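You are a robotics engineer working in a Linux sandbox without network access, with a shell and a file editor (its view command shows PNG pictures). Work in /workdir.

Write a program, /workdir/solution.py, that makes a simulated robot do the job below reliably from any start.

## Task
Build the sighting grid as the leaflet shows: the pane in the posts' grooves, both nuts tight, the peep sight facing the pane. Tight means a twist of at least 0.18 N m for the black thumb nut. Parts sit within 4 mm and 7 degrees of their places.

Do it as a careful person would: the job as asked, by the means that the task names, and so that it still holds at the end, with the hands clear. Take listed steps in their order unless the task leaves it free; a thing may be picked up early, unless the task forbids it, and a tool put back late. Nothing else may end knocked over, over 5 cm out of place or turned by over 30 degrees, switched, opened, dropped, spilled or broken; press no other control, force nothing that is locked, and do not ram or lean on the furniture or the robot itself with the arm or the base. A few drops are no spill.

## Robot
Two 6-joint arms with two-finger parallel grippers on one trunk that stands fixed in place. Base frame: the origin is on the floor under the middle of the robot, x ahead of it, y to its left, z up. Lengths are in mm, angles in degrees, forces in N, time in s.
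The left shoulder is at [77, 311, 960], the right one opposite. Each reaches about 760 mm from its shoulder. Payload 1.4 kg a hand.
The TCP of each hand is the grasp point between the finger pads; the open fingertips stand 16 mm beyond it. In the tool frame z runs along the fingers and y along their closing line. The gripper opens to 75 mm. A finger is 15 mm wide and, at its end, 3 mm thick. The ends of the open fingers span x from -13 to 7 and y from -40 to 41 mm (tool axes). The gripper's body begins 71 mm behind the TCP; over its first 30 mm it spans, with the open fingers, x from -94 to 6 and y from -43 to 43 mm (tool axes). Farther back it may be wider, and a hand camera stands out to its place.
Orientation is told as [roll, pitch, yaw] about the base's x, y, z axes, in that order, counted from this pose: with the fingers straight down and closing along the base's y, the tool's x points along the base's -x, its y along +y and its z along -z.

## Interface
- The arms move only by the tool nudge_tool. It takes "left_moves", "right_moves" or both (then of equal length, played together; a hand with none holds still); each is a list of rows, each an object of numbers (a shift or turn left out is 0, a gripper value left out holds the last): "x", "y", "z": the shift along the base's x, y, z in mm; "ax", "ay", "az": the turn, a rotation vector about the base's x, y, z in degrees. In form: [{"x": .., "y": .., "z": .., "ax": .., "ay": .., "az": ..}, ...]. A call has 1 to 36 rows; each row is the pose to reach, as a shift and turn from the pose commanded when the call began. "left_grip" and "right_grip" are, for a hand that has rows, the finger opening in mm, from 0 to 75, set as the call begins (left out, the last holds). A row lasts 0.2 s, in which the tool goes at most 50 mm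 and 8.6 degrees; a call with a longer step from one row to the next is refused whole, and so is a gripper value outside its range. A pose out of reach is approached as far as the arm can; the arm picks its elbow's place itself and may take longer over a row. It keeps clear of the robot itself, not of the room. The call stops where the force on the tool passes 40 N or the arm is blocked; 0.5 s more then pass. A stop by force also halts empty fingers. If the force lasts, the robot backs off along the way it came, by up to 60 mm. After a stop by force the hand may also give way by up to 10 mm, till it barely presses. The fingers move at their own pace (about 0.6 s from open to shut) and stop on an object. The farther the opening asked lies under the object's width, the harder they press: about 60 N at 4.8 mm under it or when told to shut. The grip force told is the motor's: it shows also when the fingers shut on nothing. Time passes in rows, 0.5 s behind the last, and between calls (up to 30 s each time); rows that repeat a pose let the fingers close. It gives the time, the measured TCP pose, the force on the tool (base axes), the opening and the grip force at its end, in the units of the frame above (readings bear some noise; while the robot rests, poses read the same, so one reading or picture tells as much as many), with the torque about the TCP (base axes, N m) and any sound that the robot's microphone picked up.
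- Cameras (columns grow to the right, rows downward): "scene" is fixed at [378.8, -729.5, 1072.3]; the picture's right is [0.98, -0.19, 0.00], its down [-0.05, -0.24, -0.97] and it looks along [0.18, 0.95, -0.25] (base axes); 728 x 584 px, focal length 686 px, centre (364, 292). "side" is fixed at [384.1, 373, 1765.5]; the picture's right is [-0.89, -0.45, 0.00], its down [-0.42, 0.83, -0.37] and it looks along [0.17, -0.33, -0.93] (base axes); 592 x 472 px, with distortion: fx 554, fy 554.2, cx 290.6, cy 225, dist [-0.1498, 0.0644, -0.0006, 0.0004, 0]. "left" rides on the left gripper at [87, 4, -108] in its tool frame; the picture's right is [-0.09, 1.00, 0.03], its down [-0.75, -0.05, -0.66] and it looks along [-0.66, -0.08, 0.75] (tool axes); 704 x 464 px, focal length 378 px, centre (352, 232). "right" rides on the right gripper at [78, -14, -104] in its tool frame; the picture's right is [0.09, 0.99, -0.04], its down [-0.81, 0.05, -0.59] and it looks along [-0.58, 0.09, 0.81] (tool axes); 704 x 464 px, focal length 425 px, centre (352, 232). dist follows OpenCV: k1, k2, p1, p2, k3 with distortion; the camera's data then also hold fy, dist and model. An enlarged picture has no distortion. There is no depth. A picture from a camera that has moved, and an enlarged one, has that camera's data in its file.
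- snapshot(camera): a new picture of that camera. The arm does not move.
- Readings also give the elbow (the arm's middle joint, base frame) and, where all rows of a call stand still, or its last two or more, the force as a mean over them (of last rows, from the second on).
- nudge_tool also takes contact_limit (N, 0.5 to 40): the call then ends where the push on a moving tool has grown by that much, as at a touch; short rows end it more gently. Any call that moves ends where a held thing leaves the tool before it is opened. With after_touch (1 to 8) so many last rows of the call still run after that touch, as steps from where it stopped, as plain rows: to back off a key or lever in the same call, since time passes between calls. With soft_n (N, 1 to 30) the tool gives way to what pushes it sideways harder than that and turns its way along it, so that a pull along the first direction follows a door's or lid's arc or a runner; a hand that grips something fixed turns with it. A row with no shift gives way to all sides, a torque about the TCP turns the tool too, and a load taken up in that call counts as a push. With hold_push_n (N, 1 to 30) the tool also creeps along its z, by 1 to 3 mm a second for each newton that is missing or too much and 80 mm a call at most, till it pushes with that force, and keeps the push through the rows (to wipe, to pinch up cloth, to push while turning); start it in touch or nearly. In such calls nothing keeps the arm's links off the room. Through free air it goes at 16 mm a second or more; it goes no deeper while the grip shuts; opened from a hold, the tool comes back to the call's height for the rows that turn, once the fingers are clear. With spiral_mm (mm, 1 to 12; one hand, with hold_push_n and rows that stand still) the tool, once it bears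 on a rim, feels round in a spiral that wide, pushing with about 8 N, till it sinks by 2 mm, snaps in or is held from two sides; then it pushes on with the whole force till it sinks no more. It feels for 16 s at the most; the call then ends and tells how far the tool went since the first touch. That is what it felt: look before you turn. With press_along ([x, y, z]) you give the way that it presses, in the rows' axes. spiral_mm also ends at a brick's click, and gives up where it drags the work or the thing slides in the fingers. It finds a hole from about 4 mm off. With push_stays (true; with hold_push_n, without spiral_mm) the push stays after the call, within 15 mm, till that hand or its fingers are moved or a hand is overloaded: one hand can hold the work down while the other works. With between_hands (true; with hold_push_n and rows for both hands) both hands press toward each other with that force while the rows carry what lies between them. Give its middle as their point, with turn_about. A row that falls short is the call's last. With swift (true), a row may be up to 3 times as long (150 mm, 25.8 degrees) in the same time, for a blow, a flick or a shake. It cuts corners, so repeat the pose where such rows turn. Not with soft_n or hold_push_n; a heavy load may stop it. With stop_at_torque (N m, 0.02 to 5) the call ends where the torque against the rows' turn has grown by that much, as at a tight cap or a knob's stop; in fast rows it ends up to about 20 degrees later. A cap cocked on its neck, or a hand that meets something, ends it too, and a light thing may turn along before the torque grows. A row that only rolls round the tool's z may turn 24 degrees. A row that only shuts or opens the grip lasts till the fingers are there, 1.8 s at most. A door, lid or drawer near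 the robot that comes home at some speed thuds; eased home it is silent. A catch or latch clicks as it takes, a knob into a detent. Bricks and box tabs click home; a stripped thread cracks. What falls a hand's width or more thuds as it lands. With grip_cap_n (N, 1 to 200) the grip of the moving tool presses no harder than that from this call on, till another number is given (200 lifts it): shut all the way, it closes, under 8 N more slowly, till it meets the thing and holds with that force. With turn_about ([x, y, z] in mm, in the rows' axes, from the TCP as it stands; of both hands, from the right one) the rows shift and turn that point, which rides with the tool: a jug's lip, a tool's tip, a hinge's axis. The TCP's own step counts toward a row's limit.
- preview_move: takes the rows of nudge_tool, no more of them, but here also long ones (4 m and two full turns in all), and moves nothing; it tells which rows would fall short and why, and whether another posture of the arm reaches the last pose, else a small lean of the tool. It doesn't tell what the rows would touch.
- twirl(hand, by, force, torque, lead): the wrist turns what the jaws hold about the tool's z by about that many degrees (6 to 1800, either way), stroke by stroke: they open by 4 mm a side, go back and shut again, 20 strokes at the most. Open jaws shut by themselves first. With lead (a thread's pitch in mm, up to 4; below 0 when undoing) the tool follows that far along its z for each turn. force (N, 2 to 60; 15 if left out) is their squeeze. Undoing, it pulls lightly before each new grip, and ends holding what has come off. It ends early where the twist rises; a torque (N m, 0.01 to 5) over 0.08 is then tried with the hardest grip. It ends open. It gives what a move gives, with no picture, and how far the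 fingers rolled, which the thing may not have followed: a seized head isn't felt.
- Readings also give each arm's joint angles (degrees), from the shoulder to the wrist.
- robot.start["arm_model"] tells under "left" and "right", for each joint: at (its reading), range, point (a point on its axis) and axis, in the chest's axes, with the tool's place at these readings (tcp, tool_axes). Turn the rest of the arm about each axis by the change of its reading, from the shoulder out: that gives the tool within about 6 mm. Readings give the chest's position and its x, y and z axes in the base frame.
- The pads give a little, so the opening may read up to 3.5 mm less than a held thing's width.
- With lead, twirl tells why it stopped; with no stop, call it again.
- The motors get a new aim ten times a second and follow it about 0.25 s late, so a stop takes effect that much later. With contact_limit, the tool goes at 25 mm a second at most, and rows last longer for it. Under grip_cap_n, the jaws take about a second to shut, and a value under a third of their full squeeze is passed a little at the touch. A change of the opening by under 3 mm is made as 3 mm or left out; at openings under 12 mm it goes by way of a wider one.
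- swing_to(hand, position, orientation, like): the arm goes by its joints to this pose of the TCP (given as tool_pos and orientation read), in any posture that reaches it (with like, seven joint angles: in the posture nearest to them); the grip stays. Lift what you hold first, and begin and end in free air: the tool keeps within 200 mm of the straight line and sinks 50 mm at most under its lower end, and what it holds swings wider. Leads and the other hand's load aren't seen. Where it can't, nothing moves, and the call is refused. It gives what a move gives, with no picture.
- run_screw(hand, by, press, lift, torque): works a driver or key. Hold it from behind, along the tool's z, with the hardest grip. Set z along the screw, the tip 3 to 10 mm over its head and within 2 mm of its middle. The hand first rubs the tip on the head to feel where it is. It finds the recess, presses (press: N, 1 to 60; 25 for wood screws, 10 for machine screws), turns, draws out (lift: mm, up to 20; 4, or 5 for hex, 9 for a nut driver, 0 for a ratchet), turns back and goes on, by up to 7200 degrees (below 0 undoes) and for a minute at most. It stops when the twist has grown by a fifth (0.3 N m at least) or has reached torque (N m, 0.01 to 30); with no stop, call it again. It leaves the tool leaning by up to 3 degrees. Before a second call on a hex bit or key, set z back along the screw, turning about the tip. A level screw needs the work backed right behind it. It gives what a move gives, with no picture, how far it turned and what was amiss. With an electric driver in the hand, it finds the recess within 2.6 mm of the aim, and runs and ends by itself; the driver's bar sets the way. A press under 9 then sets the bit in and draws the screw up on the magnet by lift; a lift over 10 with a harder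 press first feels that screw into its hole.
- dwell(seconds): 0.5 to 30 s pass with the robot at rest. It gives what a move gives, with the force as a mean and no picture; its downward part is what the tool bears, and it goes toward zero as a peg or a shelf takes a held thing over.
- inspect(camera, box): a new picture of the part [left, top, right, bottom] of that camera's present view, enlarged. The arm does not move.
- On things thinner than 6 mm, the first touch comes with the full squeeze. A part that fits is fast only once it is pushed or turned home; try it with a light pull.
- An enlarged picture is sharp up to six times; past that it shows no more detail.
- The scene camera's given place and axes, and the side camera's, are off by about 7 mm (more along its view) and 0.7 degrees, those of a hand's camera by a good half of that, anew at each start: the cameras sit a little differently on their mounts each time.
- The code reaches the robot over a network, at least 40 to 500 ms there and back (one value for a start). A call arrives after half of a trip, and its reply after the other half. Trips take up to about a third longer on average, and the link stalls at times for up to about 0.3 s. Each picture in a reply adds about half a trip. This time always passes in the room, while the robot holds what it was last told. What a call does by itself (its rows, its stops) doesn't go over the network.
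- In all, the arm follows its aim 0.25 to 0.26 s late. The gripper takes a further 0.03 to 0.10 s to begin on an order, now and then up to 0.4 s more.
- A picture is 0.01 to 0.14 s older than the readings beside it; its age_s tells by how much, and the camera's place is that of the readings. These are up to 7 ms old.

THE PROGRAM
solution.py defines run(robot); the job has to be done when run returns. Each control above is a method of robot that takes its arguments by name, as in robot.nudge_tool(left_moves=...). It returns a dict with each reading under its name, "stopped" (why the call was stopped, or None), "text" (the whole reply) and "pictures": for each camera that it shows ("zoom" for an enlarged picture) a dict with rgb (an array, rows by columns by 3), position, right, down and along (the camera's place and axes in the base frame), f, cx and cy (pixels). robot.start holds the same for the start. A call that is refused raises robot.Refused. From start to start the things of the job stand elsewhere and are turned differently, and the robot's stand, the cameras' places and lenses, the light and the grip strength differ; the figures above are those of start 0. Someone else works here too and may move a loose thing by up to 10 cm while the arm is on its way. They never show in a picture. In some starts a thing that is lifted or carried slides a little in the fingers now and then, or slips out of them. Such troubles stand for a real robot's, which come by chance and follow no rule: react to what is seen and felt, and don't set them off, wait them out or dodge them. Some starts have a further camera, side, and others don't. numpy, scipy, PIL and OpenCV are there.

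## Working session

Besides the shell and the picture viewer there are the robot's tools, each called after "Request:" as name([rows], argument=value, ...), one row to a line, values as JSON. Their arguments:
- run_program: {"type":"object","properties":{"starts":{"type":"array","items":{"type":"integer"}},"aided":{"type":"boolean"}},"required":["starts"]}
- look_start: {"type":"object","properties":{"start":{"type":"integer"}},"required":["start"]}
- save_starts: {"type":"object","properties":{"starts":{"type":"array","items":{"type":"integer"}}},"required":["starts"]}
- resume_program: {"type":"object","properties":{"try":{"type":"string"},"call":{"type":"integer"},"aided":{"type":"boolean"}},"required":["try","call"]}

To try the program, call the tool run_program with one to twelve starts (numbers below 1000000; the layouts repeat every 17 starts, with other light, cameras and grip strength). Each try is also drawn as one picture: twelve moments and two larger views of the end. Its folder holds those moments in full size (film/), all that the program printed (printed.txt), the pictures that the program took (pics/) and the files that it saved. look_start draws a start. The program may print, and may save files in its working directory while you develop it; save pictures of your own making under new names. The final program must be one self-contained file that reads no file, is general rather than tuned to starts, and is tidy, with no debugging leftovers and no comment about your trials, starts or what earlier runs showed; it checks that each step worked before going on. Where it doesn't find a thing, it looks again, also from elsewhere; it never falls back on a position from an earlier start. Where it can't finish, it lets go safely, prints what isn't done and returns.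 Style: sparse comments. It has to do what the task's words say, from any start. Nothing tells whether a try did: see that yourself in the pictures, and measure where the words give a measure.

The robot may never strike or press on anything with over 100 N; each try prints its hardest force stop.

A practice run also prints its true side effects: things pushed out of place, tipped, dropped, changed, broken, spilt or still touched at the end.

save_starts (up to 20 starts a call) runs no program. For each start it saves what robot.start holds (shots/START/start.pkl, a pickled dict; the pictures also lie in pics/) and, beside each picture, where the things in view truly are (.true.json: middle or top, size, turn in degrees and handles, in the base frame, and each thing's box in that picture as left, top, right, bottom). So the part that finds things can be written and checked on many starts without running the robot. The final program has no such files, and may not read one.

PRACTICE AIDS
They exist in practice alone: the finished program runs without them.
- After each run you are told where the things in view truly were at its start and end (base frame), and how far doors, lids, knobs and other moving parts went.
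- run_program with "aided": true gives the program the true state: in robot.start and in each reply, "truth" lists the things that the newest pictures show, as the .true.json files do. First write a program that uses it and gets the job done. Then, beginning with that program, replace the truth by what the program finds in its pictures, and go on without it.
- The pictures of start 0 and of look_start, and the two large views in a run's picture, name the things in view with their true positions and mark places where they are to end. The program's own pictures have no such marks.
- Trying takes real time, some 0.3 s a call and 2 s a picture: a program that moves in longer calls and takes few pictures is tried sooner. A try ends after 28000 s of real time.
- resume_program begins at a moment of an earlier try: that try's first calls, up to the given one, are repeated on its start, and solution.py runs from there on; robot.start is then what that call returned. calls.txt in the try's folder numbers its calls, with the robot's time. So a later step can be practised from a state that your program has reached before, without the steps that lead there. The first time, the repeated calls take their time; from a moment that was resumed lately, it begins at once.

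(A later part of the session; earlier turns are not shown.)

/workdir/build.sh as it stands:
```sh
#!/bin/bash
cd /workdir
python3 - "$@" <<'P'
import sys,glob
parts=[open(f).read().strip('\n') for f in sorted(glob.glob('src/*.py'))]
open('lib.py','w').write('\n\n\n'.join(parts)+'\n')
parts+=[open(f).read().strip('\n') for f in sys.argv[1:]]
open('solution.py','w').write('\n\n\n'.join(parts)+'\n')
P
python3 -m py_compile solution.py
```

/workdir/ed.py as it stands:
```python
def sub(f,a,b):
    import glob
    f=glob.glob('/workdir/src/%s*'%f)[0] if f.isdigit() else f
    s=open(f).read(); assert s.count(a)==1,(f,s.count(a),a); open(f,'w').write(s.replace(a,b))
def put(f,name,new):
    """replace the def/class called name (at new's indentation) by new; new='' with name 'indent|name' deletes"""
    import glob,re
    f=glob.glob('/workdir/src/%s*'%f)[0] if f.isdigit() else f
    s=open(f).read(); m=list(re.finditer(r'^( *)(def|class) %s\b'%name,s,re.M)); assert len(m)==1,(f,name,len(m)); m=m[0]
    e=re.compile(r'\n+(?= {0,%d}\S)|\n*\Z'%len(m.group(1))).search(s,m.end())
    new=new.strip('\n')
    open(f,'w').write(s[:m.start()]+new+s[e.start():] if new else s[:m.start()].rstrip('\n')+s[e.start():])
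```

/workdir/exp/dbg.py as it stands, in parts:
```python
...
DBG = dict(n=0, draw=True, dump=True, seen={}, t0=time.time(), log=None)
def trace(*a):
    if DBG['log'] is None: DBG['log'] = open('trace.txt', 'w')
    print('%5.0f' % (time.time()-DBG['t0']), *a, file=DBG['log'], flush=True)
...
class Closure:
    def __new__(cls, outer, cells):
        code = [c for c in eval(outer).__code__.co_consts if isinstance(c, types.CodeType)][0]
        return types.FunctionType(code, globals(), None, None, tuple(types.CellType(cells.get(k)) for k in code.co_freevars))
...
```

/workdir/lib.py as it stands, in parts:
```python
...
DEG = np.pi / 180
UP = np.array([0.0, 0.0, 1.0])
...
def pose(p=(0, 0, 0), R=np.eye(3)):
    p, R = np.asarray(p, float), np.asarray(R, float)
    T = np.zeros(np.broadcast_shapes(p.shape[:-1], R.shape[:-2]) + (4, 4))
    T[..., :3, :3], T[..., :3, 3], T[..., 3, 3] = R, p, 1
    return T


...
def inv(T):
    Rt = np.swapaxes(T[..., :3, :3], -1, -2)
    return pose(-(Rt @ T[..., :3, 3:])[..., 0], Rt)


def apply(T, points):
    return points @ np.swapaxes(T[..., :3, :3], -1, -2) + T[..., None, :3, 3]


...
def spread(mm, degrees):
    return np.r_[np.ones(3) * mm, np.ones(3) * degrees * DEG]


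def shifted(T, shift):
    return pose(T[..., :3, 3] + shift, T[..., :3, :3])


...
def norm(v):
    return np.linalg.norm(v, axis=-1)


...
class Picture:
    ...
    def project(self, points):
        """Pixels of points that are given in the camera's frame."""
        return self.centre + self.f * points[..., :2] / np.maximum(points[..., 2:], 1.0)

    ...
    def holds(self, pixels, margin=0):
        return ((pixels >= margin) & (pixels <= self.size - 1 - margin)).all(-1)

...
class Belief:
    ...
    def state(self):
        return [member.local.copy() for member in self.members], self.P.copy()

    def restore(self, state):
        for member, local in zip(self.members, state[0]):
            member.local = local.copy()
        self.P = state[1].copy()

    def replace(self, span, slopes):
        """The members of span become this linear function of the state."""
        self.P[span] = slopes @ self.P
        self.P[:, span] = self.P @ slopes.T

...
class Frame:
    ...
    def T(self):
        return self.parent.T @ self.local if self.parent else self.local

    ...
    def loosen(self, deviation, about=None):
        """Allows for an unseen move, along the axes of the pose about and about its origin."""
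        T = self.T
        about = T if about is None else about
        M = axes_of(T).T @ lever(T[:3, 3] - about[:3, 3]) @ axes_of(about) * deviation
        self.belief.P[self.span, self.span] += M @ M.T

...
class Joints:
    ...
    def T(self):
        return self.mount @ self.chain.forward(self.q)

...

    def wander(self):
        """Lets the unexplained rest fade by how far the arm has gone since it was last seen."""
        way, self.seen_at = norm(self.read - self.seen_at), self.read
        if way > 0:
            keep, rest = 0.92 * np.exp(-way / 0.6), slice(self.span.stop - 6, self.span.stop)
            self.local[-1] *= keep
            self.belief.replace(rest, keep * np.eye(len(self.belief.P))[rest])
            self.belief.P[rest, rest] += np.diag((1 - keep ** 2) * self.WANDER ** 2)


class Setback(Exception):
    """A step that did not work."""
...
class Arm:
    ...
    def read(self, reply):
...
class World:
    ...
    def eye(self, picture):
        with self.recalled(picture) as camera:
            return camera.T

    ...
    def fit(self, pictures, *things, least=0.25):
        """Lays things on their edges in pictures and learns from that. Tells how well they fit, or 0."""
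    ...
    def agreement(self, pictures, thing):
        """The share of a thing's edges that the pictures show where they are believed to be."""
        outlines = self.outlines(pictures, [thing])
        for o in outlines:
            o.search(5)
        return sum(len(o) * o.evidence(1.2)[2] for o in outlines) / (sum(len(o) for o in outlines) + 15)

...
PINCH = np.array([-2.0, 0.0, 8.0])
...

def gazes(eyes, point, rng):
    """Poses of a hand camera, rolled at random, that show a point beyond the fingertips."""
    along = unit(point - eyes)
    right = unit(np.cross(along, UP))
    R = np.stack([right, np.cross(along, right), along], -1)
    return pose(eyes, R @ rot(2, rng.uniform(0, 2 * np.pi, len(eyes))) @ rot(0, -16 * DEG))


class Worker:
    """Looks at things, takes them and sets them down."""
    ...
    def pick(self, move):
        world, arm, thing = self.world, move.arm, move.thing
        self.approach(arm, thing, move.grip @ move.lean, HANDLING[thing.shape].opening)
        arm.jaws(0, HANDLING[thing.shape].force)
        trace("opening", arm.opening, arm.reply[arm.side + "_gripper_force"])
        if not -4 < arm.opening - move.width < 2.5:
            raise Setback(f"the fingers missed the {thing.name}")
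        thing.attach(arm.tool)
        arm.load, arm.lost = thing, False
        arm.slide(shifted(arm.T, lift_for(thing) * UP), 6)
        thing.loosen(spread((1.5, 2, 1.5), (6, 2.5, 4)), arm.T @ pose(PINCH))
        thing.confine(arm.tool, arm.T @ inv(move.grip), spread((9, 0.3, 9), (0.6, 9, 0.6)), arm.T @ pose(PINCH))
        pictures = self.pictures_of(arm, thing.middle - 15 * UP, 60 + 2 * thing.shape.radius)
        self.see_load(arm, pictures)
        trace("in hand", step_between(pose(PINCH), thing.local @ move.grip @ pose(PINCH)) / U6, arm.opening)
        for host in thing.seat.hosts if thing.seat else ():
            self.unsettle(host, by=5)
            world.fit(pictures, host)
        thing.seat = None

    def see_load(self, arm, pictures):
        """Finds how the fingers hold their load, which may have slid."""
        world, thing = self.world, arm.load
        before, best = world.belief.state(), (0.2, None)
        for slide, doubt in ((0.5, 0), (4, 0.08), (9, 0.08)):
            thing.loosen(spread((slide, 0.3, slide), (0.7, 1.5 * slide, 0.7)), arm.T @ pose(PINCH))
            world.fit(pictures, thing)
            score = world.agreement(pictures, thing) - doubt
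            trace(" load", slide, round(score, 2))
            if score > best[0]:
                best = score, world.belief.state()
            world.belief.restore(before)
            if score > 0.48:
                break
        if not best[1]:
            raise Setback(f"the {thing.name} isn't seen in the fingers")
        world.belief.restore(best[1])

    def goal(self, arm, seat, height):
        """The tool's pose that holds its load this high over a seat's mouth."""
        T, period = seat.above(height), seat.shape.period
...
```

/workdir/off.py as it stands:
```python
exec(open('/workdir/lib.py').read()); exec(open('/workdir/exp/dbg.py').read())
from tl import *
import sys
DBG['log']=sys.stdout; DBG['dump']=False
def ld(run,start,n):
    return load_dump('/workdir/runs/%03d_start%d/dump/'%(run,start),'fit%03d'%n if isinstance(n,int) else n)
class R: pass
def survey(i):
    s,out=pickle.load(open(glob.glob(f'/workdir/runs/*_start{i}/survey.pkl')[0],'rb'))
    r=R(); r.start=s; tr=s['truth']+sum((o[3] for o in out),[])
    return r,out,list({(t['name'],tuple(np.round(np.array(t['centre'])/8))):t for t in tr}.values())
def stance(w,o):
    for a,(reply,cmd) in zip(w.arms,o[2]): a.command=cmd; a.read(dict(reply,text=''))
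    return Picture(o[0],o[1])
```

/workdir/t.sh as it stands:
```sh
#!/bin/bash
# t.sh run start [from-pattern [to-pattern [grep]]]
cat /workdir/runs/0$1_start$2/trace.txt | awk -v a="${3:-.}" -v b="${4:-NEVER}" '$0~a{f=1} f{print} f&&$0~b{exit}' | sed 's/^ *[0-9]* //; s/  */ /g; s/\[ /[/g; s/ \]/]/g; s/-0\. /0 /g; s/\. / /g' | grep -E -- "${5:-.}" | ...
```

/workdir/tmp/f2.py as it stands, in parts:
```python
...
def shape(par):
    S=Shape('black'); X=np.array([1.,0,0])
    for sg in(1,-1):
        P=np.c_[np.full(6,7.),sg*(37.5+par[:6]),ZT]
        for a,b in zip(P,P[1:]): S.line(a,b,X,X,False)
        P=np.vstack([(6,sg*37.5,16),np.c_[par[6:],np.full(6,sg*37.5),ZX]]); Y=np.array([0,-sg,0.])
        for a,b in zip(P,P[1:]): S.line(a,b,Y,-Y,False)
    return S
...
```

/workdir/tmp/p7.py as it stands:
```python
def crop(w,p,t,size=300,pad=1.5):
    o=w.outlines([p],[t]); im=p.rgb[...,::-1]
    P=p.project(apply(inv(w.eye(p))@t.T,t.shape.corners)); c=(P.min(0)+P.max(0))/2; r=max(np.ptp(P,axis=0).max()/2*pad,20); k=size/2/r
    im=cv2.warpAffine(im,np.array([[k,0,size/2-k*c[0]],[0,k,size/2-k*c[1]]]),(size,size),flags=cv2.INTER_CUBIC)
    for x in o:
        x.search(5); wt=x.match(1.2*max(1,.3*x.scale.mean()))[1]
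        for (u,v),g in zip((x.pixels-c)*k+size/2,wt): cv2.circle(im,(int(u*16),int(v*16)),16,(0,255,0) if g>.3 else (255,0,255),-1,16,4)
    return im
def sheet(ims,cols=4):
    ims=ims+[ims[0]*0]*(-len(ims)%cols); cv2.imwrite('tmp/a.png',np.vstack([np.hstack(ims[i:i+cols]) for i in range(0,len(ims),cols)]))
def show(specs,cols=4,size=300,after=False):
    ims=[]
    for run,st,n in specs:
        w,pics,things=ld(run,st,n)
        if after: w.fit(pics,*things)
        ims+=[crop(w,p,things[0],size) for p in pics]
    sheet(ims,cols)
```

```bash
cd /workdir && cat src/25_parts.py | head -70; python3 - <<'E'
import glob,re
import numpy as np
for f in sorted(glob.glob('runs/03[68]_start*/trace.txt')):
    L=open(f).read().split('\n'); cur=None; k=0; out=[]
    i=0
    while i<len(L):
        l=L[i]
        if '=====' in l: cur=' '.join(l.split()[2:6]); k=0
        if ' load 0.5' in l:
            k+=1; sc=[]
            j=i
            while j<len(L) and '  load' in L[j] and (j==i or ' load 0.5' not in L[j]):
                m=re.findall(r'\[(.*)\]',L[j-1]); v=np.array(m[0].split(),float) if m else np.zeros(6)
                sc.append((float(L[j].split()[-1]),v,L[j-1].split()[2])); j+=2
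            b=max(range(len(sc)),key=lambda x:sc[x][0])
            if np.linalg.norm(sc[b][1][:3])>3.5 or sc[b][0]<.36: out.append(f'   {cur} #{k} fit{sc[0][2]} {[s[0] for s in sc]} {sc[b][1].round().astype(int)}')
        i+=1
    if '038_start14' not in f: print(f[5:-10]); print('\n'.join(out[:12]))
E
```

```text
BASE_TOP = 22.0
POST_X, POST_Y, STEM_Y = 74.0, 48.0, -52.0
TENON, POST_TOP, THREAD_TOP, STUD_TOP = 16.0, 126.0, 147.5, 155.0
PANE_HEIGHT, RAIL_HEIGHT, NUT_HEIGHT = 108.0, 15.0, 16.0
STEM_TOP, PIN_TOP = 42.0, 53.0
ON_EDGE = pose(R=rot(0, np.pi / 2))
GROOVED = np.array([[12, -12], [12, -2.2], [6.2, -2.2], [6.2, 2.2], [12, 2.2], [12, 12], [-12, 12], [-12, -12]])

BASE = (Shape("wood").add(square(200, 150), 0, BASE_TOP)
        .hole(square(17.2, x=POST_X, y=POST_Y), BASE_TOP)
        .hole(square(17.2, x=-POST_X, y=POST_Y), BASE_TOP)
        .hole(square(12.9, y=STEM_Y), BASE_TOP))
POST = (Shape("wood").add(GROOVED, TENON, POST_TOP)
        .add(square(16), 0.6, TENON, plain=True)
        .add(circle(5.8), POST_TOP, STUD_TOP - 0.5, plain=True))
PANE = (Shape("black", np.pi)
        .add(square(10, 3, x=62), 0, PANE_HEIGHT, plain=True).add(square(10, 3, x=-62), 0, PANE_HEIGHT, plain=True)
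        .add(square(134, 3), 0, 7, plain=True).add(square(134, 3), PANE_HEIGHT - 7, PANE_HEIGHT, plain=True)
        .add(square(120, 1), 4, PANE_HEIGHT - 4, plain=True))
RAIL = (Shape("wood", np.pi).add(square(176, 24), 0, RAIL_HEIGHT)
        .hole(circle(7.6, POST_X), RAIL_HEIGHT).hole(circle(7.6, -POST_X), RAIL_HEIGHT))
NUT = (Shape("black", 0).add(circle(25.7), 5.8, NUT_HEIGHT - 0.8).add(circle(15.8), 0, 5.8, plain=True)
       .hole(circle(6.8), NUT_HEIGHT))
STEM = (Shape("wood", np.pi / 2).add(square(17.7), TENON + 0.4, STEM_TOP - 0.4)
        .add(square(11.8), 0.6, TENON + 0.4, plain=True)
        .add(square(8), STEM_TOP - 0.4, PIN_TOP - 0.5, plain=True))
PEEP = Shape("brass", np.pi).add(square(18), 0, 16.8).add(circle(28.2, y=30), -2, 2, ON_EDGE)
HOLDER = Shape("white", np.pi).add(square(56, 176), 0, 21)
STAND = Shape("white", np.pi).add(square(60, 156), 0, 24)
TRUNK = (Shape("black").add(square(245, 880, x=42.5), 795, 880).add(square(110, 100, x=-5), 880, 1700)
         .add(square(110, 100, 65, 300), 880, 1000).add(square(110, 100, 65, -300), 880, 1000))

for spot in ((POST_X, POST_Y), (-POST_X, POST_Y), (0, STEM_Y)):
    BASE.mark((*spot, BASE_TOP), UP, (16, 0, 0))
for level in range(40, 125, 12):
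    POST.mark((12, 0, level), (1, 0, 0), (0, 7, 0))

HOLDER.berths = [(POST, pose((0, y, 5))) for y in (-62, 0, 62)]
STAND.berths = [(PANE, upright(0, 0, 4, np.pi / 2))]

BASE.resting(np.pi)
HOLDER.resting(np.pi)
STAND.resting(np.pi)
POST.resting(2 * np.pi, about_y=90)
RAIL.resting(np.pi)
NUT.resting(0).resting(0, 180).resting(2 * np.pi, 90)
STEM.resting(np.pi / 2).resting(2 * np.pi, 90)
PEEP.resting(np.pi).resting(2 * np.pi, 97).resting(2 * np.pi, about_y=80.5)

FINGER_BACK = np.array([[7, 2.3, 15], [7, 4.5, 4], [7, 6.1, -8], [7, 12.7, -25], [7, 21.6, -46], [7, 24.7, -60]])
FINGER_SLOPE = np.array([[7, 0, 16], [-4.6, 0, 16], [-10.3, 0, 10], [-18.7, 0, 0], [-26.9, 0, -13], [-43.8, 0, -38]])


def finger_shape(side):
    """A finger, with its pad in the plane y = 0."""
    shape, mirror = Shape("black"), np.array([1.0, side, 1.0])
    x, y, _ = np.eye(3)
    for line, faces in ((FINGER_BACK * mirror, (x, x)), (FINGER_SLOPE * mirror, (y, -y))):
        for a, b in zip(line, line[1:]):
            shape.line(a, b, *faces, False)
    root = [[7, 0, -62], [-66, 0, -62], [-66, 12, -62]]
    shape.solids.append(Solid(np.vstack([FINGER_BACK, FINGER_SLOPE, root]) * mirror))
    return shape


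FINGERS = {side: finger_shape(side) for side in (1, -1)}
PALM = Shape("black").add(square(106, 90, x=-44), -90, -59)
036_start10
   stem in the base #2 fit247 [0.6] [-4  0  1  0  1 -1]
036_start11
   pane in the grooves #2 fit149 [0.64] [ 0 -2  5  0  0  0]
   peep sight on the #5 fit309 [0.14, 0.51] [ 0  1 -4  1  0  0]
036_start13
   pane in the grooves #1 fit137 [0.7] [ 3  0  2  0 -2  0]
036_start15
   post in socket 1 #2 fit89 [0.06, 0.47, 0.46] [ 1 -2 -4 -1 -1  1]
036_start16

036_start4

036_start8

036_start9
   post in socket 1 #3 fit113 [0.35, 0.27, 0.27] [0 0 0 0 0 0]
   post in socket 1 #5 fit121 [0.35, 0.27, 0.27] [ 1  0  0  0  0 -1]
038_start0

038_start1
   post in socket 1 #1 fit73 [0.22, 0.49] [ -2   0 -14  -3   1   0]
   peep sight on the #2 fit265 [0.07, 0.48] [ 0 -3 -3 -1  0  0]
038_start12

038_start2
   post in socket 1 #1 fit82 [0.04, -0.05, -0.05] [0 0 0 0 0 0]
   post in socket 1 #1 fit109 [0.07, 0.18, 0.38] [ -6   2 -22   1   1   0]
038_start3

038_start51

038_start6
   post in socket 1 #2 fit92 [0.55] [ 4 -1  4  0 -1  1]
```

```bash
cd /workdir && ./t.sh 38 2 '=====' 'STEP 3' | grep -v '^ fit .* all' | head -40; grep -n 'post ' runs/038_start2/truth.txt | head -20; cat runs/038_start2/printed.txt; for r in 32_start1 33_start1 34_start1 32_start2 33_start2 38_start1; do echo $r; grep -h -E 'in hand|left the' runs/0$r/trace.txt | cut -c1-80 | head -9; done
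```

```text
===== post in socket 1 left 0.3 tilt 50 clock 57.0
 fit 79 inger le:77/0.51 le:78/0.58 [0 0.1 0.1 0 -0.1 -0.1]
 fit 80 post le:117/0.45 [0 0 0 0 0 0.]
 fit 81 post le:146/0.69 [0 0 -0.1 0 0 -0.]
at grasp [-0.41 -0.35 0.22 -0.16 0.41 -0.12]
opening 23.4 34.2
 fit 82 post le:130/0.02 sc:167/0.07 si:72/0.00 [-0.4 -0.4 0 0 0 -0.]
 load 0.5 0.04
 fit 83 post le:128/0.02 sc:180/0.00 si:73/0.00 [0 0 0 0 0 0.]
 load 4 -0.05
 fit 84 post le:137/0.01 sc:190/0.00 si:69/0.00 [0 0 0 0 0 0.]
 load 9 -0.05
SETBACK the post isn't seen in the fingers
FREE 1 clock 112.2
confirm base 0.62
confirm pane holder 0.61
confirm post holder 0.09
 fit 94 older sc:58/0.64 si:61/0.60 ri:61/0.47 ri:122/0.50 ri:112/0.55 ri:144/0.62 ri:103/0.60 ri:55/0.45 [-7.9 -4.8 0.5 0 0 1.1]
guess post holder [389 -121 752.] 0 108 0.6
 fit 95 post sc:91/0.36 si:51/0.49 ri:94/0.64 ri:109/0.52 ri:79/0.57 ri:101/0.67 ri:38/0.33 ri:30/0.40 [0.2 0.3 0.3 -0.1 0 1.4]
guess post [389 -120 825.] 0 110 0.57
 fit 96 post sc:65/0.59 si:42/0.47 ri:107/0.68 ri:81/0.76 ri:82/0.57 ri:135/0.72 ri:73/0.59 ri:50/0.52 [-0.2 0.6 -0.1 0.9 -0.3 2.1]
guess post [389 -121 825.] 1 -69 0.69
marks post [9.6 0 -0.85 -2.63]
confirm pane 0.54
confirm rail 0.66
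confirm nut 0.55
confirm nut 0.49
confirm stem 0.51
confirm peep sight 0.62
SURVEY [] base 3/0 0 0 26 0 1 1 1 1 1 1 1
STEP 2 clock 146.0
===== post in socket 1 left 0.1 tilt 50 clock 146.0
 fit 108 base sc:130/0.44 si:129/0.75 ri:160/0.41 [-0.2 0.4 -0.2 0 0 0.]
 fit 109 post le:127/0.11 si:15/0.02 ri:312/0.00 [0 0 0 0 0 0.]
 load 0.5 0.07
 fit 110 post le:127/0.25 si:34/0.06 ri:348/0.32 [-9.1 0 -6.7 0 3 -0.5]
 load 4 0.18
 fit 111 post le:122/0.41 si:57/0.66 ri:352/0.42 [-5.8 1.9 -22.5 0.6 1.4 -0.5]
 load 9 0.38
2:2  grooved post [462.0, -119.0, 825.0] -168.0 0
3:2  grooved post [405.0, -144.0, 825.0] -66.0 0
11:2  post holder [405.0, -144.0, 753.0] 114.0 0
12:81  grooved post [458.0, -113.0, 830.0] -168.0 3
13:81  grooved post [397.0, -135.0, 825.0] -69.0 0
14:81  post holder [397.0, -135.0, 753.0] 111.0 0
15:84  grooved post [253.0, 424.0, 971.0] -53.0 46
16:84  grooved post [392.0, -121.0, 825.0] -70.0 0
17:84  post holder [393.0, -121.0, 753.0] 109.0 0
18:105  grooved post [458.0, 108.0, 842.0] -90.0 1
19:113  grooved post [460.0, 108.0, 844.0] -90.0 0
20:115  grooved post [458.0, 108.0, 832.0] -90.0 0
21:117  grooved post [459.0, 108.0, 826.0] -90.0 0
22:124  grooved post [392.0, -121.0, 854.0] -70.0 1
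23:126  grooved post [457.0, -43.0, 854.0] 90.0 1
24:130  grooved post [457.0, -39.0, 843.0] 90.0 0
25:132  grooved post [459.0, -38.0, 843.0] 90.0 0
26:136  grooved post [459.0, -40.0, 830.0] 90.0 0
27:138  grooved post [459.0, -40.0, 826.0] 90.0 0
Setback: the post isn't seen in the fingers.
The sighting grid is built and both nuts are tight. clock 1250
32_start1
  126 in hand [-0.48  0.17  0.33 -0.04  0.33 -0.52] 23.5
  173 in hand [ 0.08 -0.29 -0.26  0.62  1.02  0.11] 23.5
  232 in hand [-3.86  0.05  2.21 -0.31 -1.75  0.4 ] 2.3
33_start1
  274 in hand [-0.89  0.01  0.33 -0.11 -0.5   0.44] 23.5
  343 in hand [ 1.03 -0.18 -0.99 -0.76 -0.47 -0.38] 23.5
  407 in hand [-1.05  0.25  0.33 -0.28  0.25 -0.3 ] 2.1
  518 in hand [-0.32  0.03  0.16  0.06 -0.25 -0.05] 23.2
  656 in hand [-0.1   0.12 -1.87 -0.15  0.8   0.15] 25.1
34_start1
32_start2
  136 in hand [-1.41 -0.1   2.1  -0.05  1.14 -0.18] 23.4
  256 in hand [-0.07 -0.03  1.75  0.31 -0.05 -0.28] 23.8
  400 in hand [ 0.78  0.01  1.32  0.11 -0.47 -0.03] 2.2
33_start2
  279 in hand [-0.67  0.06  1.58 -0.35  0.42  0.04] 23.4
  352 in hand [-1.31 -0.13  0.72  0.46 -0.09  0.12] 23.8
  423 in hand [ 0.51 -0.1   0.33 -0.13 -0.01  0.31] 2.2
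  525 in hand [-0.39  0.08 -0.05 -0.02  0.29 -0.09] 23.4
  671 in hand [ 1.36  0.14 -0.91 -0.04  2.09  0.21] 24.8
38_start1
  209 in hand [11.05  0.06  9.68  0.58 -3.36  0.04] 23.5
  270 in hand [ 1.65 -0.23  0.27  0.13 -0.5  -0.57] 23.2
  327 in hand [-0.32  0.16  0.79 -0.26 -0.02 -0.36] 2.1
  442 in hand [-0.38  0.04  1.22 -0.14 -0.22 -0.03] 23.0
  505 in hand [-0.61 -0.16 -0.18  0.07  0.62 -0.04] 24.6
  841 in hand [-0.15 -0.06 -1.43 -0.09 -1.35  0.2 ] 24.8
 1221 in hand [ 0.59 -0.13 -1.94 -0.28  0.49  0.04] 17.5
 1281 in hand [-1.81  0.23  1.55  0.02 -0.6  -0.  ] 17.7
```

```bash
cd /workdir && cat src/70_plan.py
```

```text
class Space:
    """The room that one arm has among the things, the clutter and the rest of the robot."""

    def __init__(self, world, arm, without=(), alone=False, planned=()):
        self.arm, self.floor, self.clutter = arm, world.table.place[2], world.clutter
        boxes = [(np.eye(4), *box) for box in TRUNK.boxes]
        self.trunk = Boxes(boxes)
        boxes += [(thing.T, *box) for thing in world.things if thing is not arm.load and thing not in without
                  for box in thing.shape.boxes]
        self.boxes = Boxes(boxes + list(planned))
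        other = world.other(arm)
        self.others = None if alone else np.c_[other.body(other.q, other.opening)]
        self.load = None
        if arm.load and arm.load not in without:
            self.load = apply(arm.load.local, arm.load.shape.sketch)

    def gap(self, points):
        gap = np.minimum(self.boxes.distance(points), points[..., 2] - self.floor)
        if self.clutter:
            gap = np.minimum(gap, self.clutter.distance(points))
        if self.others is not None:
            near = cdist(points.reshape(-1, 3), self.others[:, :3]) - self.others[:, 3]
            gap = np.minimum(gap, near.min(1).reshape(gap.shape) - 12)
        return gap

    def clearance(self, q, opening):
        arm = self.arm
        centres, radii = arm.body(q, opening)
        gaps = [(self.gap(centres[:, 4:]) - radii[4:]).min(1), norm(centres[:, :9] - centres[:, -1:]).min(1) - 60]
        # The robot keeps off its trunk by its own readings, which differ from the true angles.
        hand = arm.hand(opening)
        as_read = apply(arm.chain.forward(q + arm.joints.to_reading(q.mean(0)) - q.mean(0)), hand[:, :3])
        gaps.append((self.trunk.distance(as_read) - hand[:, 3]).min(1) - 10)
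        if self.load is not None:
            points = apply(arm.forward(q), self.load)
            gaps += [self.gap(points).min(1), norm(centres[:, :7, None] - points[:, None]).min((1, 2)) - 55]
        return np.min(gaps, 0)

    def route(self, goal, rng):
        """A path of joint angles from where the arm is, or None."""
        arm, ends = self.arm, np.array([self.arm.q, goal])
        at_ends = self.clearance(ends, arm.opening)
        scale = np.array([450, 450, 380, 270, 220, 110])

        def free(a, b, margin):
            q = np.linspace(a, b, 2 + int(norm((b - a) * scale) / 14))
            needed = np.minimum((at_ends - 1.5 + 0.12 * norm((q[:, None] - ends) * scale)).min(1), margin)
            return all((self.clearance(q[k::3], arm.opening) >= needed[k::3]).all() for k in range(min(3, len(q))))

        for margin in (24, 14, 8, 5) if at_ends[1] > -4 else ():
            if free(*ends, margin):
                return ends[1:]
            trees = [[[end]] for end in ends]
            for attempt in range(160):
                tree, other = trees[attempt % 2], trees[1 - attempt % 2]
                path, daring = tree[rng.integers(len(tree))], min(attempt / 30, 1) * rng.random() * 2
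                blend = path[-1] + (other[0][0] - path[-1]) * rng.random() ** 2 * 0.5 * daring
                step = rng.normal(size=6) * daring * spread(10 + attempt / 3, 6 + attempt / 10)
                T = arm.forward(blend)
                step[:3] += unit(UP - rng.choice((0, 2)) * T[:3, 2]) * rng.uniform(20, 180) / len(path)
                q = np.clip(arm.inverse(moved(T, step))[0], arm.chain.low + 0.06, arm.chain.high - 0.06)
                q[2] = max(q[2], arm.chain.bend + 20 * DEG)
                if not free(path[-1], q, margin):
                    continue
                tree.append(path + [q])
                for rest in sorted(other, key=lambda p: norm(np.diff(p + [q], axis=0) * scale).sum())[:5]:
                    if free(q, rest[-1], margin):
                        whole = tree[-1] + rest[::-1]
                        return np.array(whole[::-1] if attempt % 2 else whole)[1:]
        return None


class Boxes:
    def __init__(self, boxes):
        frames = inv(np.array([T @ pose((low + high) / 2) for T, low, high in boxes]))
        self.turn, self.shift = np.float32(frames[:, :3, :3].transpose(2, 1, 0).reshape(3, -1)), np.float32(frames[:, :3, 3].T)
        self.half = np.float32([(high - low) / 2 for _, low, high in boxes]).T

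    def distance(self, points):
        local = (np.float32(points).reshape(-1, 3) @ self.turn).reshape(-1, *self.half.shape) + self.shift
        beyond = np.maximum(np.abs(local) - self.half, 0)
        return np.sqrt((beyond * beyond).sum(1).min(1)).reshape(points.shape[:-1])


PINCH = np.array([-2.0, 0.0, 8.0])


def grasp(x, z, azimuth, tilt, reach=np.inf):
    """The tool's pose in a thing's frame when the fingertips go down to z, and at most reach past its middle."""
    R = rot(1, -tilt) @ FINGERS_DOWN
    tip = (FINGER_SLOPE[:4] - PINCH) @ R.T
    back = np.sign(tilt) * max((np.sign(tilt) * tip[:, 0]).max() - reach, 0)
    return upright(x, 0, z - tip[:, 2].min(), azimuth) @ pose((-back, 0, 0), R) @ pose(-PINCH)


class Handling:
    """The ways to hold a kind of part, each with a cost."""

    def __init__(self, width, opening, force):
        self.width, self.opening, self.force = width, opening, force
        self.grasps, self.widths, self.costs = np.zeros((0, 4, 4)), np.zeros(0), np.zeros(0)

    def add(self, cost, z, azimuths, tilts, reach=np.inf, sites=(0,), width=None, turn=np.eye(4)):
        ways = list(itertools.product(sites, np.array(azimuths) * DEG, np.array(tilts) * DEG))
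        self.grasps = np.vstack([self.grasps, [turn @ grasp(x, z, azimuth, tilt, reach) for x, azimuth, tilt in ways]])
        self.widths = np.r_[self.widths, np.full(len(ways), width or self.width)]
        self.costs = np.r_[self.costs, [cost + (x / 60) ** 2 + 0.2 * (tilt - 0.6) ** 2 for x, _, tilt in ways]]
        return self

    def tipping(self, cost, z, azimuths, steepest, width=None, turn=np.eye(4)):
        """Grasps for a part that may lie on its side. The shallow ones serve to stand it up."""
        tilts = np.r_[30:90:7.5, 90:136:15]
        self.add(cost, z, azimuths, range(-45, steepest + 1, 5), width=width, turn=turn)
        return self.add(cost + 1.5, z, azimuths, np.r_[tilts, -tilts], (width or self.width) / 2 - 3, width=width, turn=turn)


HANDLING = {POST: Handling(24, 48, 40).tipping(0, 98, (0, 90, 180, 270), 75),
            PANE: Handling(3, 26, 45).add(0, 90, (0, 180), range(-45, 86, 5), sites=range(-48, 49, 12)),
            RAIL: Handling(24, 46, 40).add(0, 3, (0, 180), range(-45, 76, 5), sites=(-45, -25, 0, 25, 45)),
            NUT: (Handling(26, 46, 25).tipping(0, 3.5, range(0, 360, 30), 50)
                  .tipping(0.5, 3.5, range(0, 360, 30), 50, turn=pose((0, 0, NUT_HEIGHT), rot(0, np.pi)))),
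            STEM: Handling(18, 42, 25).tipping(0, 22, (0, 90, 180, 270), 75),
            PEEP: Handling(18, 44, 25).tipping(0, 3.5, (0, 180), 50).tipping(1, 19, (90, 270), 75, width=28)}


def backed_off(T, distance):
    return shifted(T, unit(0.5 * UP - T[..., :3, 2]) * distance)


def strain(arm, T):
    """Joint angles for tool poses, and how awkward they are; infinite out of reach."""
    q, room = arm.inverse(T)
    elbow = np.maximum(q[..., 2] - arm.chain.bend, 0.01)
    cost = (35 * DEG / elbow) ** 2 + np.exp(-np.maximum(room, 0) / (5 * DEG)) * 3 + (q[..., 4] / (65 * DEG)) ** 4
    return q, np.where(room > 2.5 * DEG, cost, np.inf)


def rate(space, shape, T, grasps, lift):
    """The cost of each grasp for taking or leaving a part at T, lifting it straight by lift."""
    how, tool = HANDLING[shape], T @ grasps
    q, cost = strain(space.arm, np.stack([tool, shifted(tool, lift * UP), backed_off(tool, 25), backed_off(tool, 50)], 1))
    cost = np.where((tool[:, 2, 2] < 0.1) & (np.abs(tool[:, 2, 1]) < 0.3), cost @ [0.45, 0.45, 0.05, 0.05], np.inf)
    good = np.isfinite(cost)
    if good.any():
        gap = np.minimum(space.clearance(q[good][:, :2].reshape(-1, 6), how.width).reshape(-1, 2).min(1),
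                         space.clearance(q[good][:, [0, 2, 3]].reshape(-1, 6), how.opening).reshape(-1, 3).min(1))
        hand = space.arm.hand(how.opening)
        own = np.min([solid.outside(apply(grasps[good], hand[:, :3])) for solid in shape.solids], 0) - hand[:, 3]
        cost[good] += np.where(np.minimum(gap, own.min(1)) > 1, 2 * np.exp(-np.maximum(gap, 0) / 3), np.inf)
    return cost
```

```bash
cd /workdir && cp -r src bak/src039 && python3 - <<'E'
from ed import *
put('80','see_load','''    def see_load(self, arm, pictures):
        """Finds how the fingers hold their load, which may have slid down in them."""
        world, thing = self.world, arm.load
        before, best = world.belief.state(), (0.2, None)
        for sunk, slide, play, doubt in SLIDES:
            arm.joints.loosen(play * DEG)
            thing.local = inv(arm.T) @ shifted(thing.T, -sunk * UP)
            thing.loosen(spread((slide, 0.3, slide), (0.7, 1.5 * slide, 0.7)), arm.T @ pose(PINCH))
            world.fit(pictures, thing)
            score = world.agreement(pictures, thing) - doubt
            trace(" load", sunk, play, round(score, 2))
            if score > best[0]:
                best = score, world.belief.state()
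            world.belief.restore(before)
            if best[0] > 0.48 - doubt:
                break
        if not best[1]:
            raise Setback(f"the {thing.name} isn't seen in the fingers")
        world.belief.restore(best[1])
''')
sub('80','def gazes(','''# What may have become of a load: mm sunk, mm slid about, degrees of unseen play in the arm, and how unlikely that is.
SLIDES = ((0, 0.5, 0, 0), (0, 0.7, 0.25, 0.02), (3, 3.5, 0.15, 0.07), (11, 4, 0.15, 0.1), (20, 4, 0.15, 0.1), (29, 4, 0.15, 0.1))


def gazes(''')
sub('40','''    def wander(self):
        """Lets the unexplained rest fade by how far the arm has gone since it was last seen."""
        way, self.seen_at = norm(self.read - self.seen_at), self.read
        if way > 0:
            keep, rest = 0.92 * np.exp(-way / 0.6), slice(self.span.stop - 6, self.span.stop)
            self.local[-1] *= keep
            self.belief.replace(rest, keep * np.eye(len(self.belief.P))[rest])
            self.belief.P[rest, rest] += np.diag((1 - keep ** 2) * self.WANDER ** 2)
''','''    def loosen(self, deviation, keep=1.0):
        """Keeps a share of the unexplained rest, and allows for more of it."""
        rest = slice(self.span.stop - 6, self.span.stop)
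        self.local[-1] *= keep
        self.belief.replace(rest, keep * np.eye(len(self.belief.P))[rest])
        self.belief.P[rest, rest] += np.eye(6) * deviation ** 2

    def wander(self):
        """Lets the unexplained rest fade by how far the arm has gone since it was last seen."""
        way, self.seen_at = norm(self.read - self.seen_at), self.read
        if way > 0:
            keep = 0.92 * np.exp(-way / 0.6)
            self.loosen(np.sqrt(1 - keep ** 2) * self.WANDER, keep)
''')
E
./build.sh exp/dbg.py; nproc; cat > tmp/sl.py <<'E'
exec(open('off.py').read())
import re,io
DBG['log']=io.StringIO(); DBG['draw']=False
def cases(pat):
    out=[]
    for f in sorted(glob.glob(pat)):
        L=open(f).read().split('\n'); run,st=map(int,re.findall(r'(\d+)_start(\d+)',f)[0])
        for i,l in enumerate(L):
            if ' load 0.5' in l or ' load 0 0 ' in l: out.append((run,st,int(L[i-1].split()[2])))
    return out
def test(c,sinks):
    w,pics,things=ld(*c); t=things[0]; a=[a for a in w.arms if a.load is t][0]
    W=Worker.__new__(Worker); W.world=w; W.rng=w.rng; st=w.belief.state(); res=[]; ref=None
    seen=[a.joints.seen_at for a in w.arms]
    for s in sinks:
        w.belief.restore(st); t.local=inv(a.T)@shifted(t.T,s*UP); n=DBG['n']
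        for x,y in zip(w.arms,seen): x.joints.seen_at=y
        try: W.see_load(a,pics); T=inv(w.things[0].T)@t.T
        except Setback: res.append(-1); continue
        ref=T if ref is None else ref; res.append(round(norm(T[:3,3]-ref[:3,3]),1))
    return t.name,res
E
export OMP_NUM_THREADS=1 OPENBLAS_NUM_THREADS=1
for k in 0 1 2; do (cat tmp/sl.py; echo "
C=[c for c in cases('runs/03[68]_start*/trace.txt') if not (c[:2]==(38,14) and 154<c[2]<200)][$k::9]
bad=0
for c in C:
    n,r=test(c,(0,4,8,15,25))
    if max(r)>1.2 or min(r)<0: print(c,n,r); bad+=1
print(len(C),bad)
") | python3 - > tmp/o$k.txt 2>&1 & done; wait; cat tmp/o[012].txt | sed 's/np.float64//g'
```

```text
2
(36, 11, 107) post [(0.0), (0.1), (3.9), (0.8), (0.4)]
(36, 11, 299) peep sight [(0.0), (0.1), (0.3), (1.0), (4.4)]
(36, 13, 149) pane [(0.0), (0.0), (6.8), (6.8), (30.1)]
(36, 13, 225) nut [(0.0), (0.4), (1.5), (1.4), (0.8)]
(36, 15, 139) pane [(0.0), (0.1), (7.3), (7.4), (30.1)]
(36, 16, 126) post [(0.0), (2.2), (1.3), (1.4), (1.2)]
(36, 16, 218) nut [(0.0), (0.0), (3.8), (0.3), (0.3)]
(36, 16, 267) peep sight [(0.0), (1.5), (2.1), (1.4), (1.2)]
(36, 4, 130) pane [(0.0), (0.0), (7.1), (7.2), (30.1)]
(36, 8, 165) pane [(0.0), (0.0), (6.6), (6.6), (31.1)]
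(36, 9, 131) post [(0.0), (0.6), (0.8), (3.4), (1.2)]
(36, 9, 165) pane [(0.0), (0.0), (7.1), (0.0), (0.3)]
(38, 0, 191) pane [(0.0), (0.0), (7.1), (0.0), (30.1)]
(38, 1, 73) post [(0.0), (0.2), (1.3), (0.3), (0.4)]
(38, 14, 279) nut [(0.0), (0.0), (0.1), (2.2), (2.3)]
(38, 2, 125) post [(0.0), (0.1), (0.1), (1.8), (0.1)]
(38, 2, 160) pane [(0.0), (0.1), (7.2), (7.2), (0.1)]
(38, 3, 88) post [(0.0), (0.7), (2.0), (1.3), (0.2)]
(38, 6, 134) pane [(0.0), (6.9), (6.9), (8.5), (30.0)]
72 19
(36, 10, 72) peep sight [(0.0), (1.9), (1.7), (1.4), (3.3)]
(36, 11, 143) pane [(0.0), (0.1), (1.1), (0.6), (13.5)]
(36, 13, 152) pane [(0.0), (0.1), (0.1), (0.1), (30.2)]
(36, 15, 238) nut [(0.0), (1.8), (1.0), (1.0), (5.4)]
(36, 4, 133) pane [(0.0), (0.1), (0.1), (0.0), (30.1)]
(36, 8, 168) pane [(0.0), (0.1), (6.5), (0.1), (31.0)]
(36, 9, 168) pane [(0.0), (0.1), (7.0), (0.0), (30.1)]
(38, 0, 194) pane [(0.0), (7.2), (7.2), (18.8), (31.2)]
(38, 1, 105) post [(0.0), (0.8), (0.7), (12.4), (0.2)]
(38, 14, 204) pane [(0.0), (2.0), (2.1), (1.8), (1.0)]
(38, 2, 165) pane [(0.0), (6.8), (7.1), (13.1), (6.9)]
(38, 6, 137) pane [(0.0), (0.0), (0.0), (0.0), (30.0)]
72 12
(36, 10, 80) post [(0.0), (0.1), (0.1), (0.6), (1.8)]
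(36, 10, 261) peep sight [(0.0), (1.5), (0.3), (0.1), (1.6)]
(36, 11, 149) pane [(0.0), (0.3), (0.8), (7.1), (7.1)]
(36, 13, 155) pane [(0.0), (0.0), (7.3), (7.4), (30.1)]
(36, 13, 330) stem [(0.0), (0.7), (1.1), (2.0), (2.7)]
(36, 16, 139) pane [(0.0), (0.3), (0.3), (0.1), (6.2)]
(36, 4, 136) pane [(0.0), (0.0), (7.2), (7.1), (30.1)]
(36, 4, 345) stem [(0.0), (0.3), (0.2), (2.7), (2.4)]
(36, 8, 171) pane [(0.0), (0.0), (8.4), (0.0), (30.0)]
(36, 9, 171) pane [(0.0), (0.2), (7.2), (7.2), (30.0)]
(38, 0, 202) rail [(0.0), (0.0), (5.9), (6.1), (6.2)]
(38, 12, 111) pane [(0.0), (1.0), (1.6), (0.4), (1.0)]
(38, 14, 207) pane [(0.0), (0.4), (7.7), (13.6), (30.4)]
(38, 3, 133) pane [(0.0), (0.1), (7.5), (0.0), (0.0)]
(38, 6, 140) pane [(0.0), (0.0), (0.0), (8.5), (30.0)]
72 15
```

```bash
cd /workdir && cat src/20_shapes.py; export OMP_NUM_THREADS=1 OPENBLAS_NUM_THREADS=1; (echo "exec(open('off.py').read())"; cat tmp/p7.py; echo "show([(36,13,149),(38,6,134)],5,380)") | python3 -
```

```text
def square(w, d=None, x=0.0, y=0.0):
    return np.array([[1, -1], [1, 1], [-1, 1], [-1, -1]]) * [w / 2, (d or w) / 2] + [x, y]


def circle(diameter, x=0.0, y=0.0, sides=24):
    a = np.arange(sides) * 2 * np.pi / sides
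    return np.c_[np.cos(a), np.sin(a)] * diameter / 2 * (1 + (np.pi / sides) ** 2 / 3) + [x, y]


class Solid:
    """The convex hull of some corners."""

    def __init__(self, corners):
        self.corners = np.asarray(corners, float)
        self.planes = np.unique(ConvexHull(self.corners).equations.round(6), axis=0)

    def outside(self, points):
        """How far each point is outside, at the least."""
        return (points @ self.planes[:, :3].T + self.planes[:, 3]).max(-1)

    def blocks(self, eye, points, margin):
        """Whether it lies between the eye and each point."""
        normal, offset = self.planes[:, :3], self.planes[:, 3] - margin
        a, b = normal @ eye + offset, points @ normal.T + offset
        t = a / np.where(np.abs(a - b) < 1e-9, 1e-9, a - b)
        enter = np.where((a > 0) & (b <= 0), t, 0).max(1)
        leave = np.where((a <= 0) & (b > 0), t, 1).min(1)
        return (enter < leave) & ~((a > 0) & (b > 0)).any(1)


class Shape:
    """A part as solids, and as points along the edges that a camera can see."""

    SPACING = 0.8

    def __init__(self, colour, period=2 * np.pi):
        self.colour, self.period = colour, period
        self.solids, self.boxes, self.holes, self.rests, self.marks, self.berths = [], [], [], [], [], []
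        self.edges = np.zeros((0, 17))

    def add(self, outline, low, high, T=np.eye(4), plain=False):
        """A prism. A plain one shows only its contour."""
        rings = [apply(T, np.c_[outline, np.full(len(outline), z)]) for z in (low, high)]
        corners = np.vstack(rings)
        self.boxes.append((corners.min(0), corners.max(0)))
        self.solids.append(Solid(corners))
        sides = unit(np.cross(np.roll(rings[0], -1, 0) - rings[0], rings[1] - rings[0]))
        for i in range(len(outline)):
            j = (i + 1) % len(outline)
            self.line(rings[0][i], rings[0][j], sides[i], -T[:3, 2], plain)
            self.line(rings[1][i], rings[1][j], sides[i], T[:3, 2], plain)
            if np.cross(sides[i], sides[j]) @ T[:3, 2] > 0:
                self.line(rings[0][j], rings[1][j], sides[i], sides[j], plain or len(outline) > 12)
        return self

    def hole(self, outline, z):
        """The rim of a dark opening in a top face."""
        ring = np.c_[outline, np.full(len(outline), z)]
        self.holes.append((ring.mean(0), np.ptp(outline[:, 0])))
        for a, b in zip(ring, np.roll(ring, -1, 0)):
            self.line(a, b, UP, UP, False, unit(np.cross(UP, b - a)))
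        return self

    def mark(self, point, normal, aside):
        """A dark spot on a face, which is lighter to both sides of it. It tells which way round the part is."""
        self.marks.append(np.array([point, normal, aside], float))
        return self

    def resting(self, period, about_x=0, about_y=0):
        """A way to lie on the table, which looks the same again after a turn by period."""
        R = rot(0, about_x * DEG) @ rot(1, about_y * DEG)
        self.rests.append((pose((*-(R @ self.middle)[:2], -(self.corners @ R[2]).min(initial=0)), R), period))
        return self

    def line(self, a, b, face1, face2, plain, dark=(0, 0, 0)):
        n = max(1, round(norm(b - a) / self.SPACING))
        points = a + (b - a) * ((np.arange(n) + 0.5) / n)[:, None]
        rest = np.r_[unit(b - a), face1, face2, dark, plain, norm(b - a) / n]
        self.edges = np.vstack([self.edges, np.c_[points, np.tile(rest, (n, 1))]])

    def corners(self):
        return np.vstack([s.corners for s in self.solids])

    def middle(self):
        return (self.corners.min(0) + self.corners.max(0)) / 2

    def radius(self):
        return norm(self.corners - self.middle).max()

    def sketch(self):
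        """A few points that span the part."""
        points = self.edges[:, :3]
        return points[np.unique(np.round(points / 12), axis=0, return_index=True)[1]]

    def core(self):
        """A few points well inside the part."""
        points = np.random.default_rng(0).uniform(self.corners.min(0), self.corners.max(0), (2000, 3))
        depth = -np.min([solid.outside(points) for solid in self.solids], 0)
        points, chosen = points[depth > max(1, 0.15 * depth.max())], [0]
        while len(chosen) < 32:
            chosen.append(cdist(points, points[chosen]).min(1).argmax())
        return points[chosen] + 0.08 * (self.middle - points[chosen])
```

View /workdir/tmp/a.png

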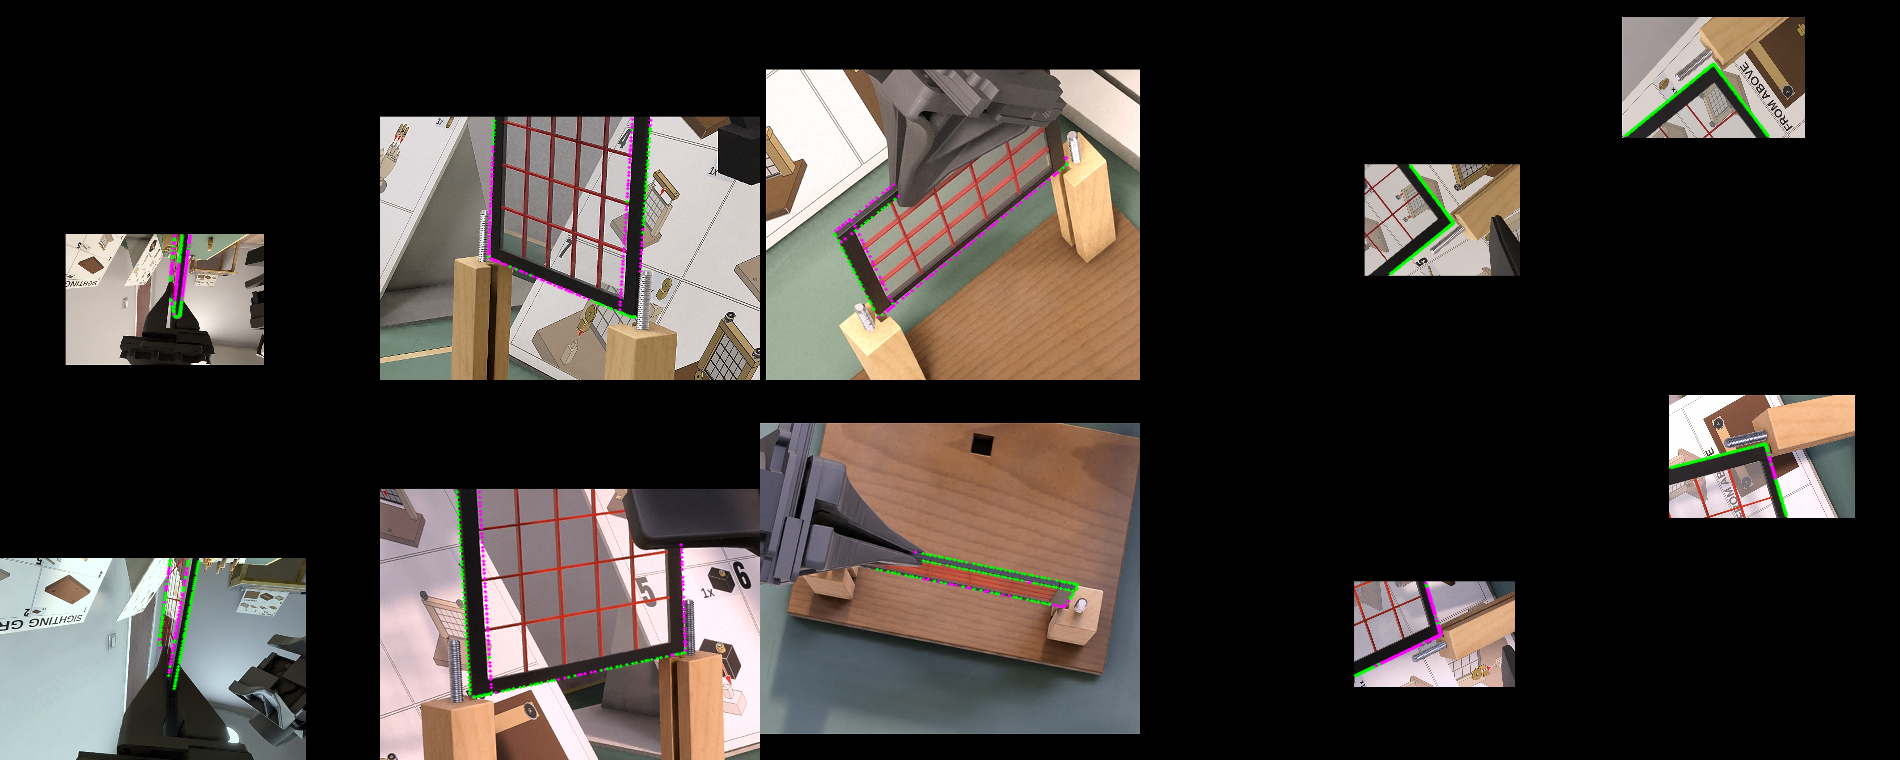

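```bash
cd /workdir && export OMP_NUM_THREADS=1 OPENBLAS_NUM_THREADS=1; (cat tmp/sl.py; cat <<'E'
C=[c for c in cases('runs/03[68]_start*/trace.txt') if not (c[:2]==(38,14) and 151<c[2]<200)]
res={k:[] for k in ('xo','xi','bo','bi','to','ti')}
for c in C:
    l=open('runs/%03d_start%d/trace.txt'%c[:2]).read()
    if 'fit %d pane'%c[2] not in l: continue
    w,pics,things=ld(*c); t=things[0]; w.fit(pics,t)
    for p in pics:
        M=inv(w.eye(p))@t.T; e=inv(M)[:3,3]
        def prof(pts):
            P=apply(M,pts.reshape(-1,3)); u=p.project(P)
            if not p.holds(u,3).all() or p.f/P[:,2].mean()<4: return None
            return cv2.remap(p.smooth,np.float32(u.reshape(*pts.shape[:2],2)),None,cv2.INTER_LINEAR).mean(2).mean(0)
        s=np.arange(-4,14,.1)
        for kind,pts,ax in [('x',np.array([[(sg*(67-a),0,z) for a in s] for z in np.arange(14,26,2.)]),0) for sg in (1,-1)]+[('b',np.array([[(sg*x,0,a) for a in s] for x in np.arange(42,54,2.)]),2) for sg in (1,-1)]:
            v=prof(pts)
            if v is None: continue
            d=e-pts[3,70]; sl=abs(d[ax]/d[1])*1.5
            if sl>1.2: continue
            g=np.gradient(v); i,j=g[:70].argmin(),70+g[70:].argmax()
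            if min(-g[i],g[j])<5: continue
            res[kind+'o'].append(s[i]+sl); res[kind+'i'].append(s[j]-sl)
for k,v in res.items():
    if v: print(k,len(v),np.percentile(v,[25,50,75]))
E
) | python3 -
```

```text
xo 104 [-0.02 -0.    0.03]
xi 104 [8.56 8.67 8.77]
bo 108 [-0.05 -0.02  0.01]
bi 108 [6.54 6.62 6.71]
```

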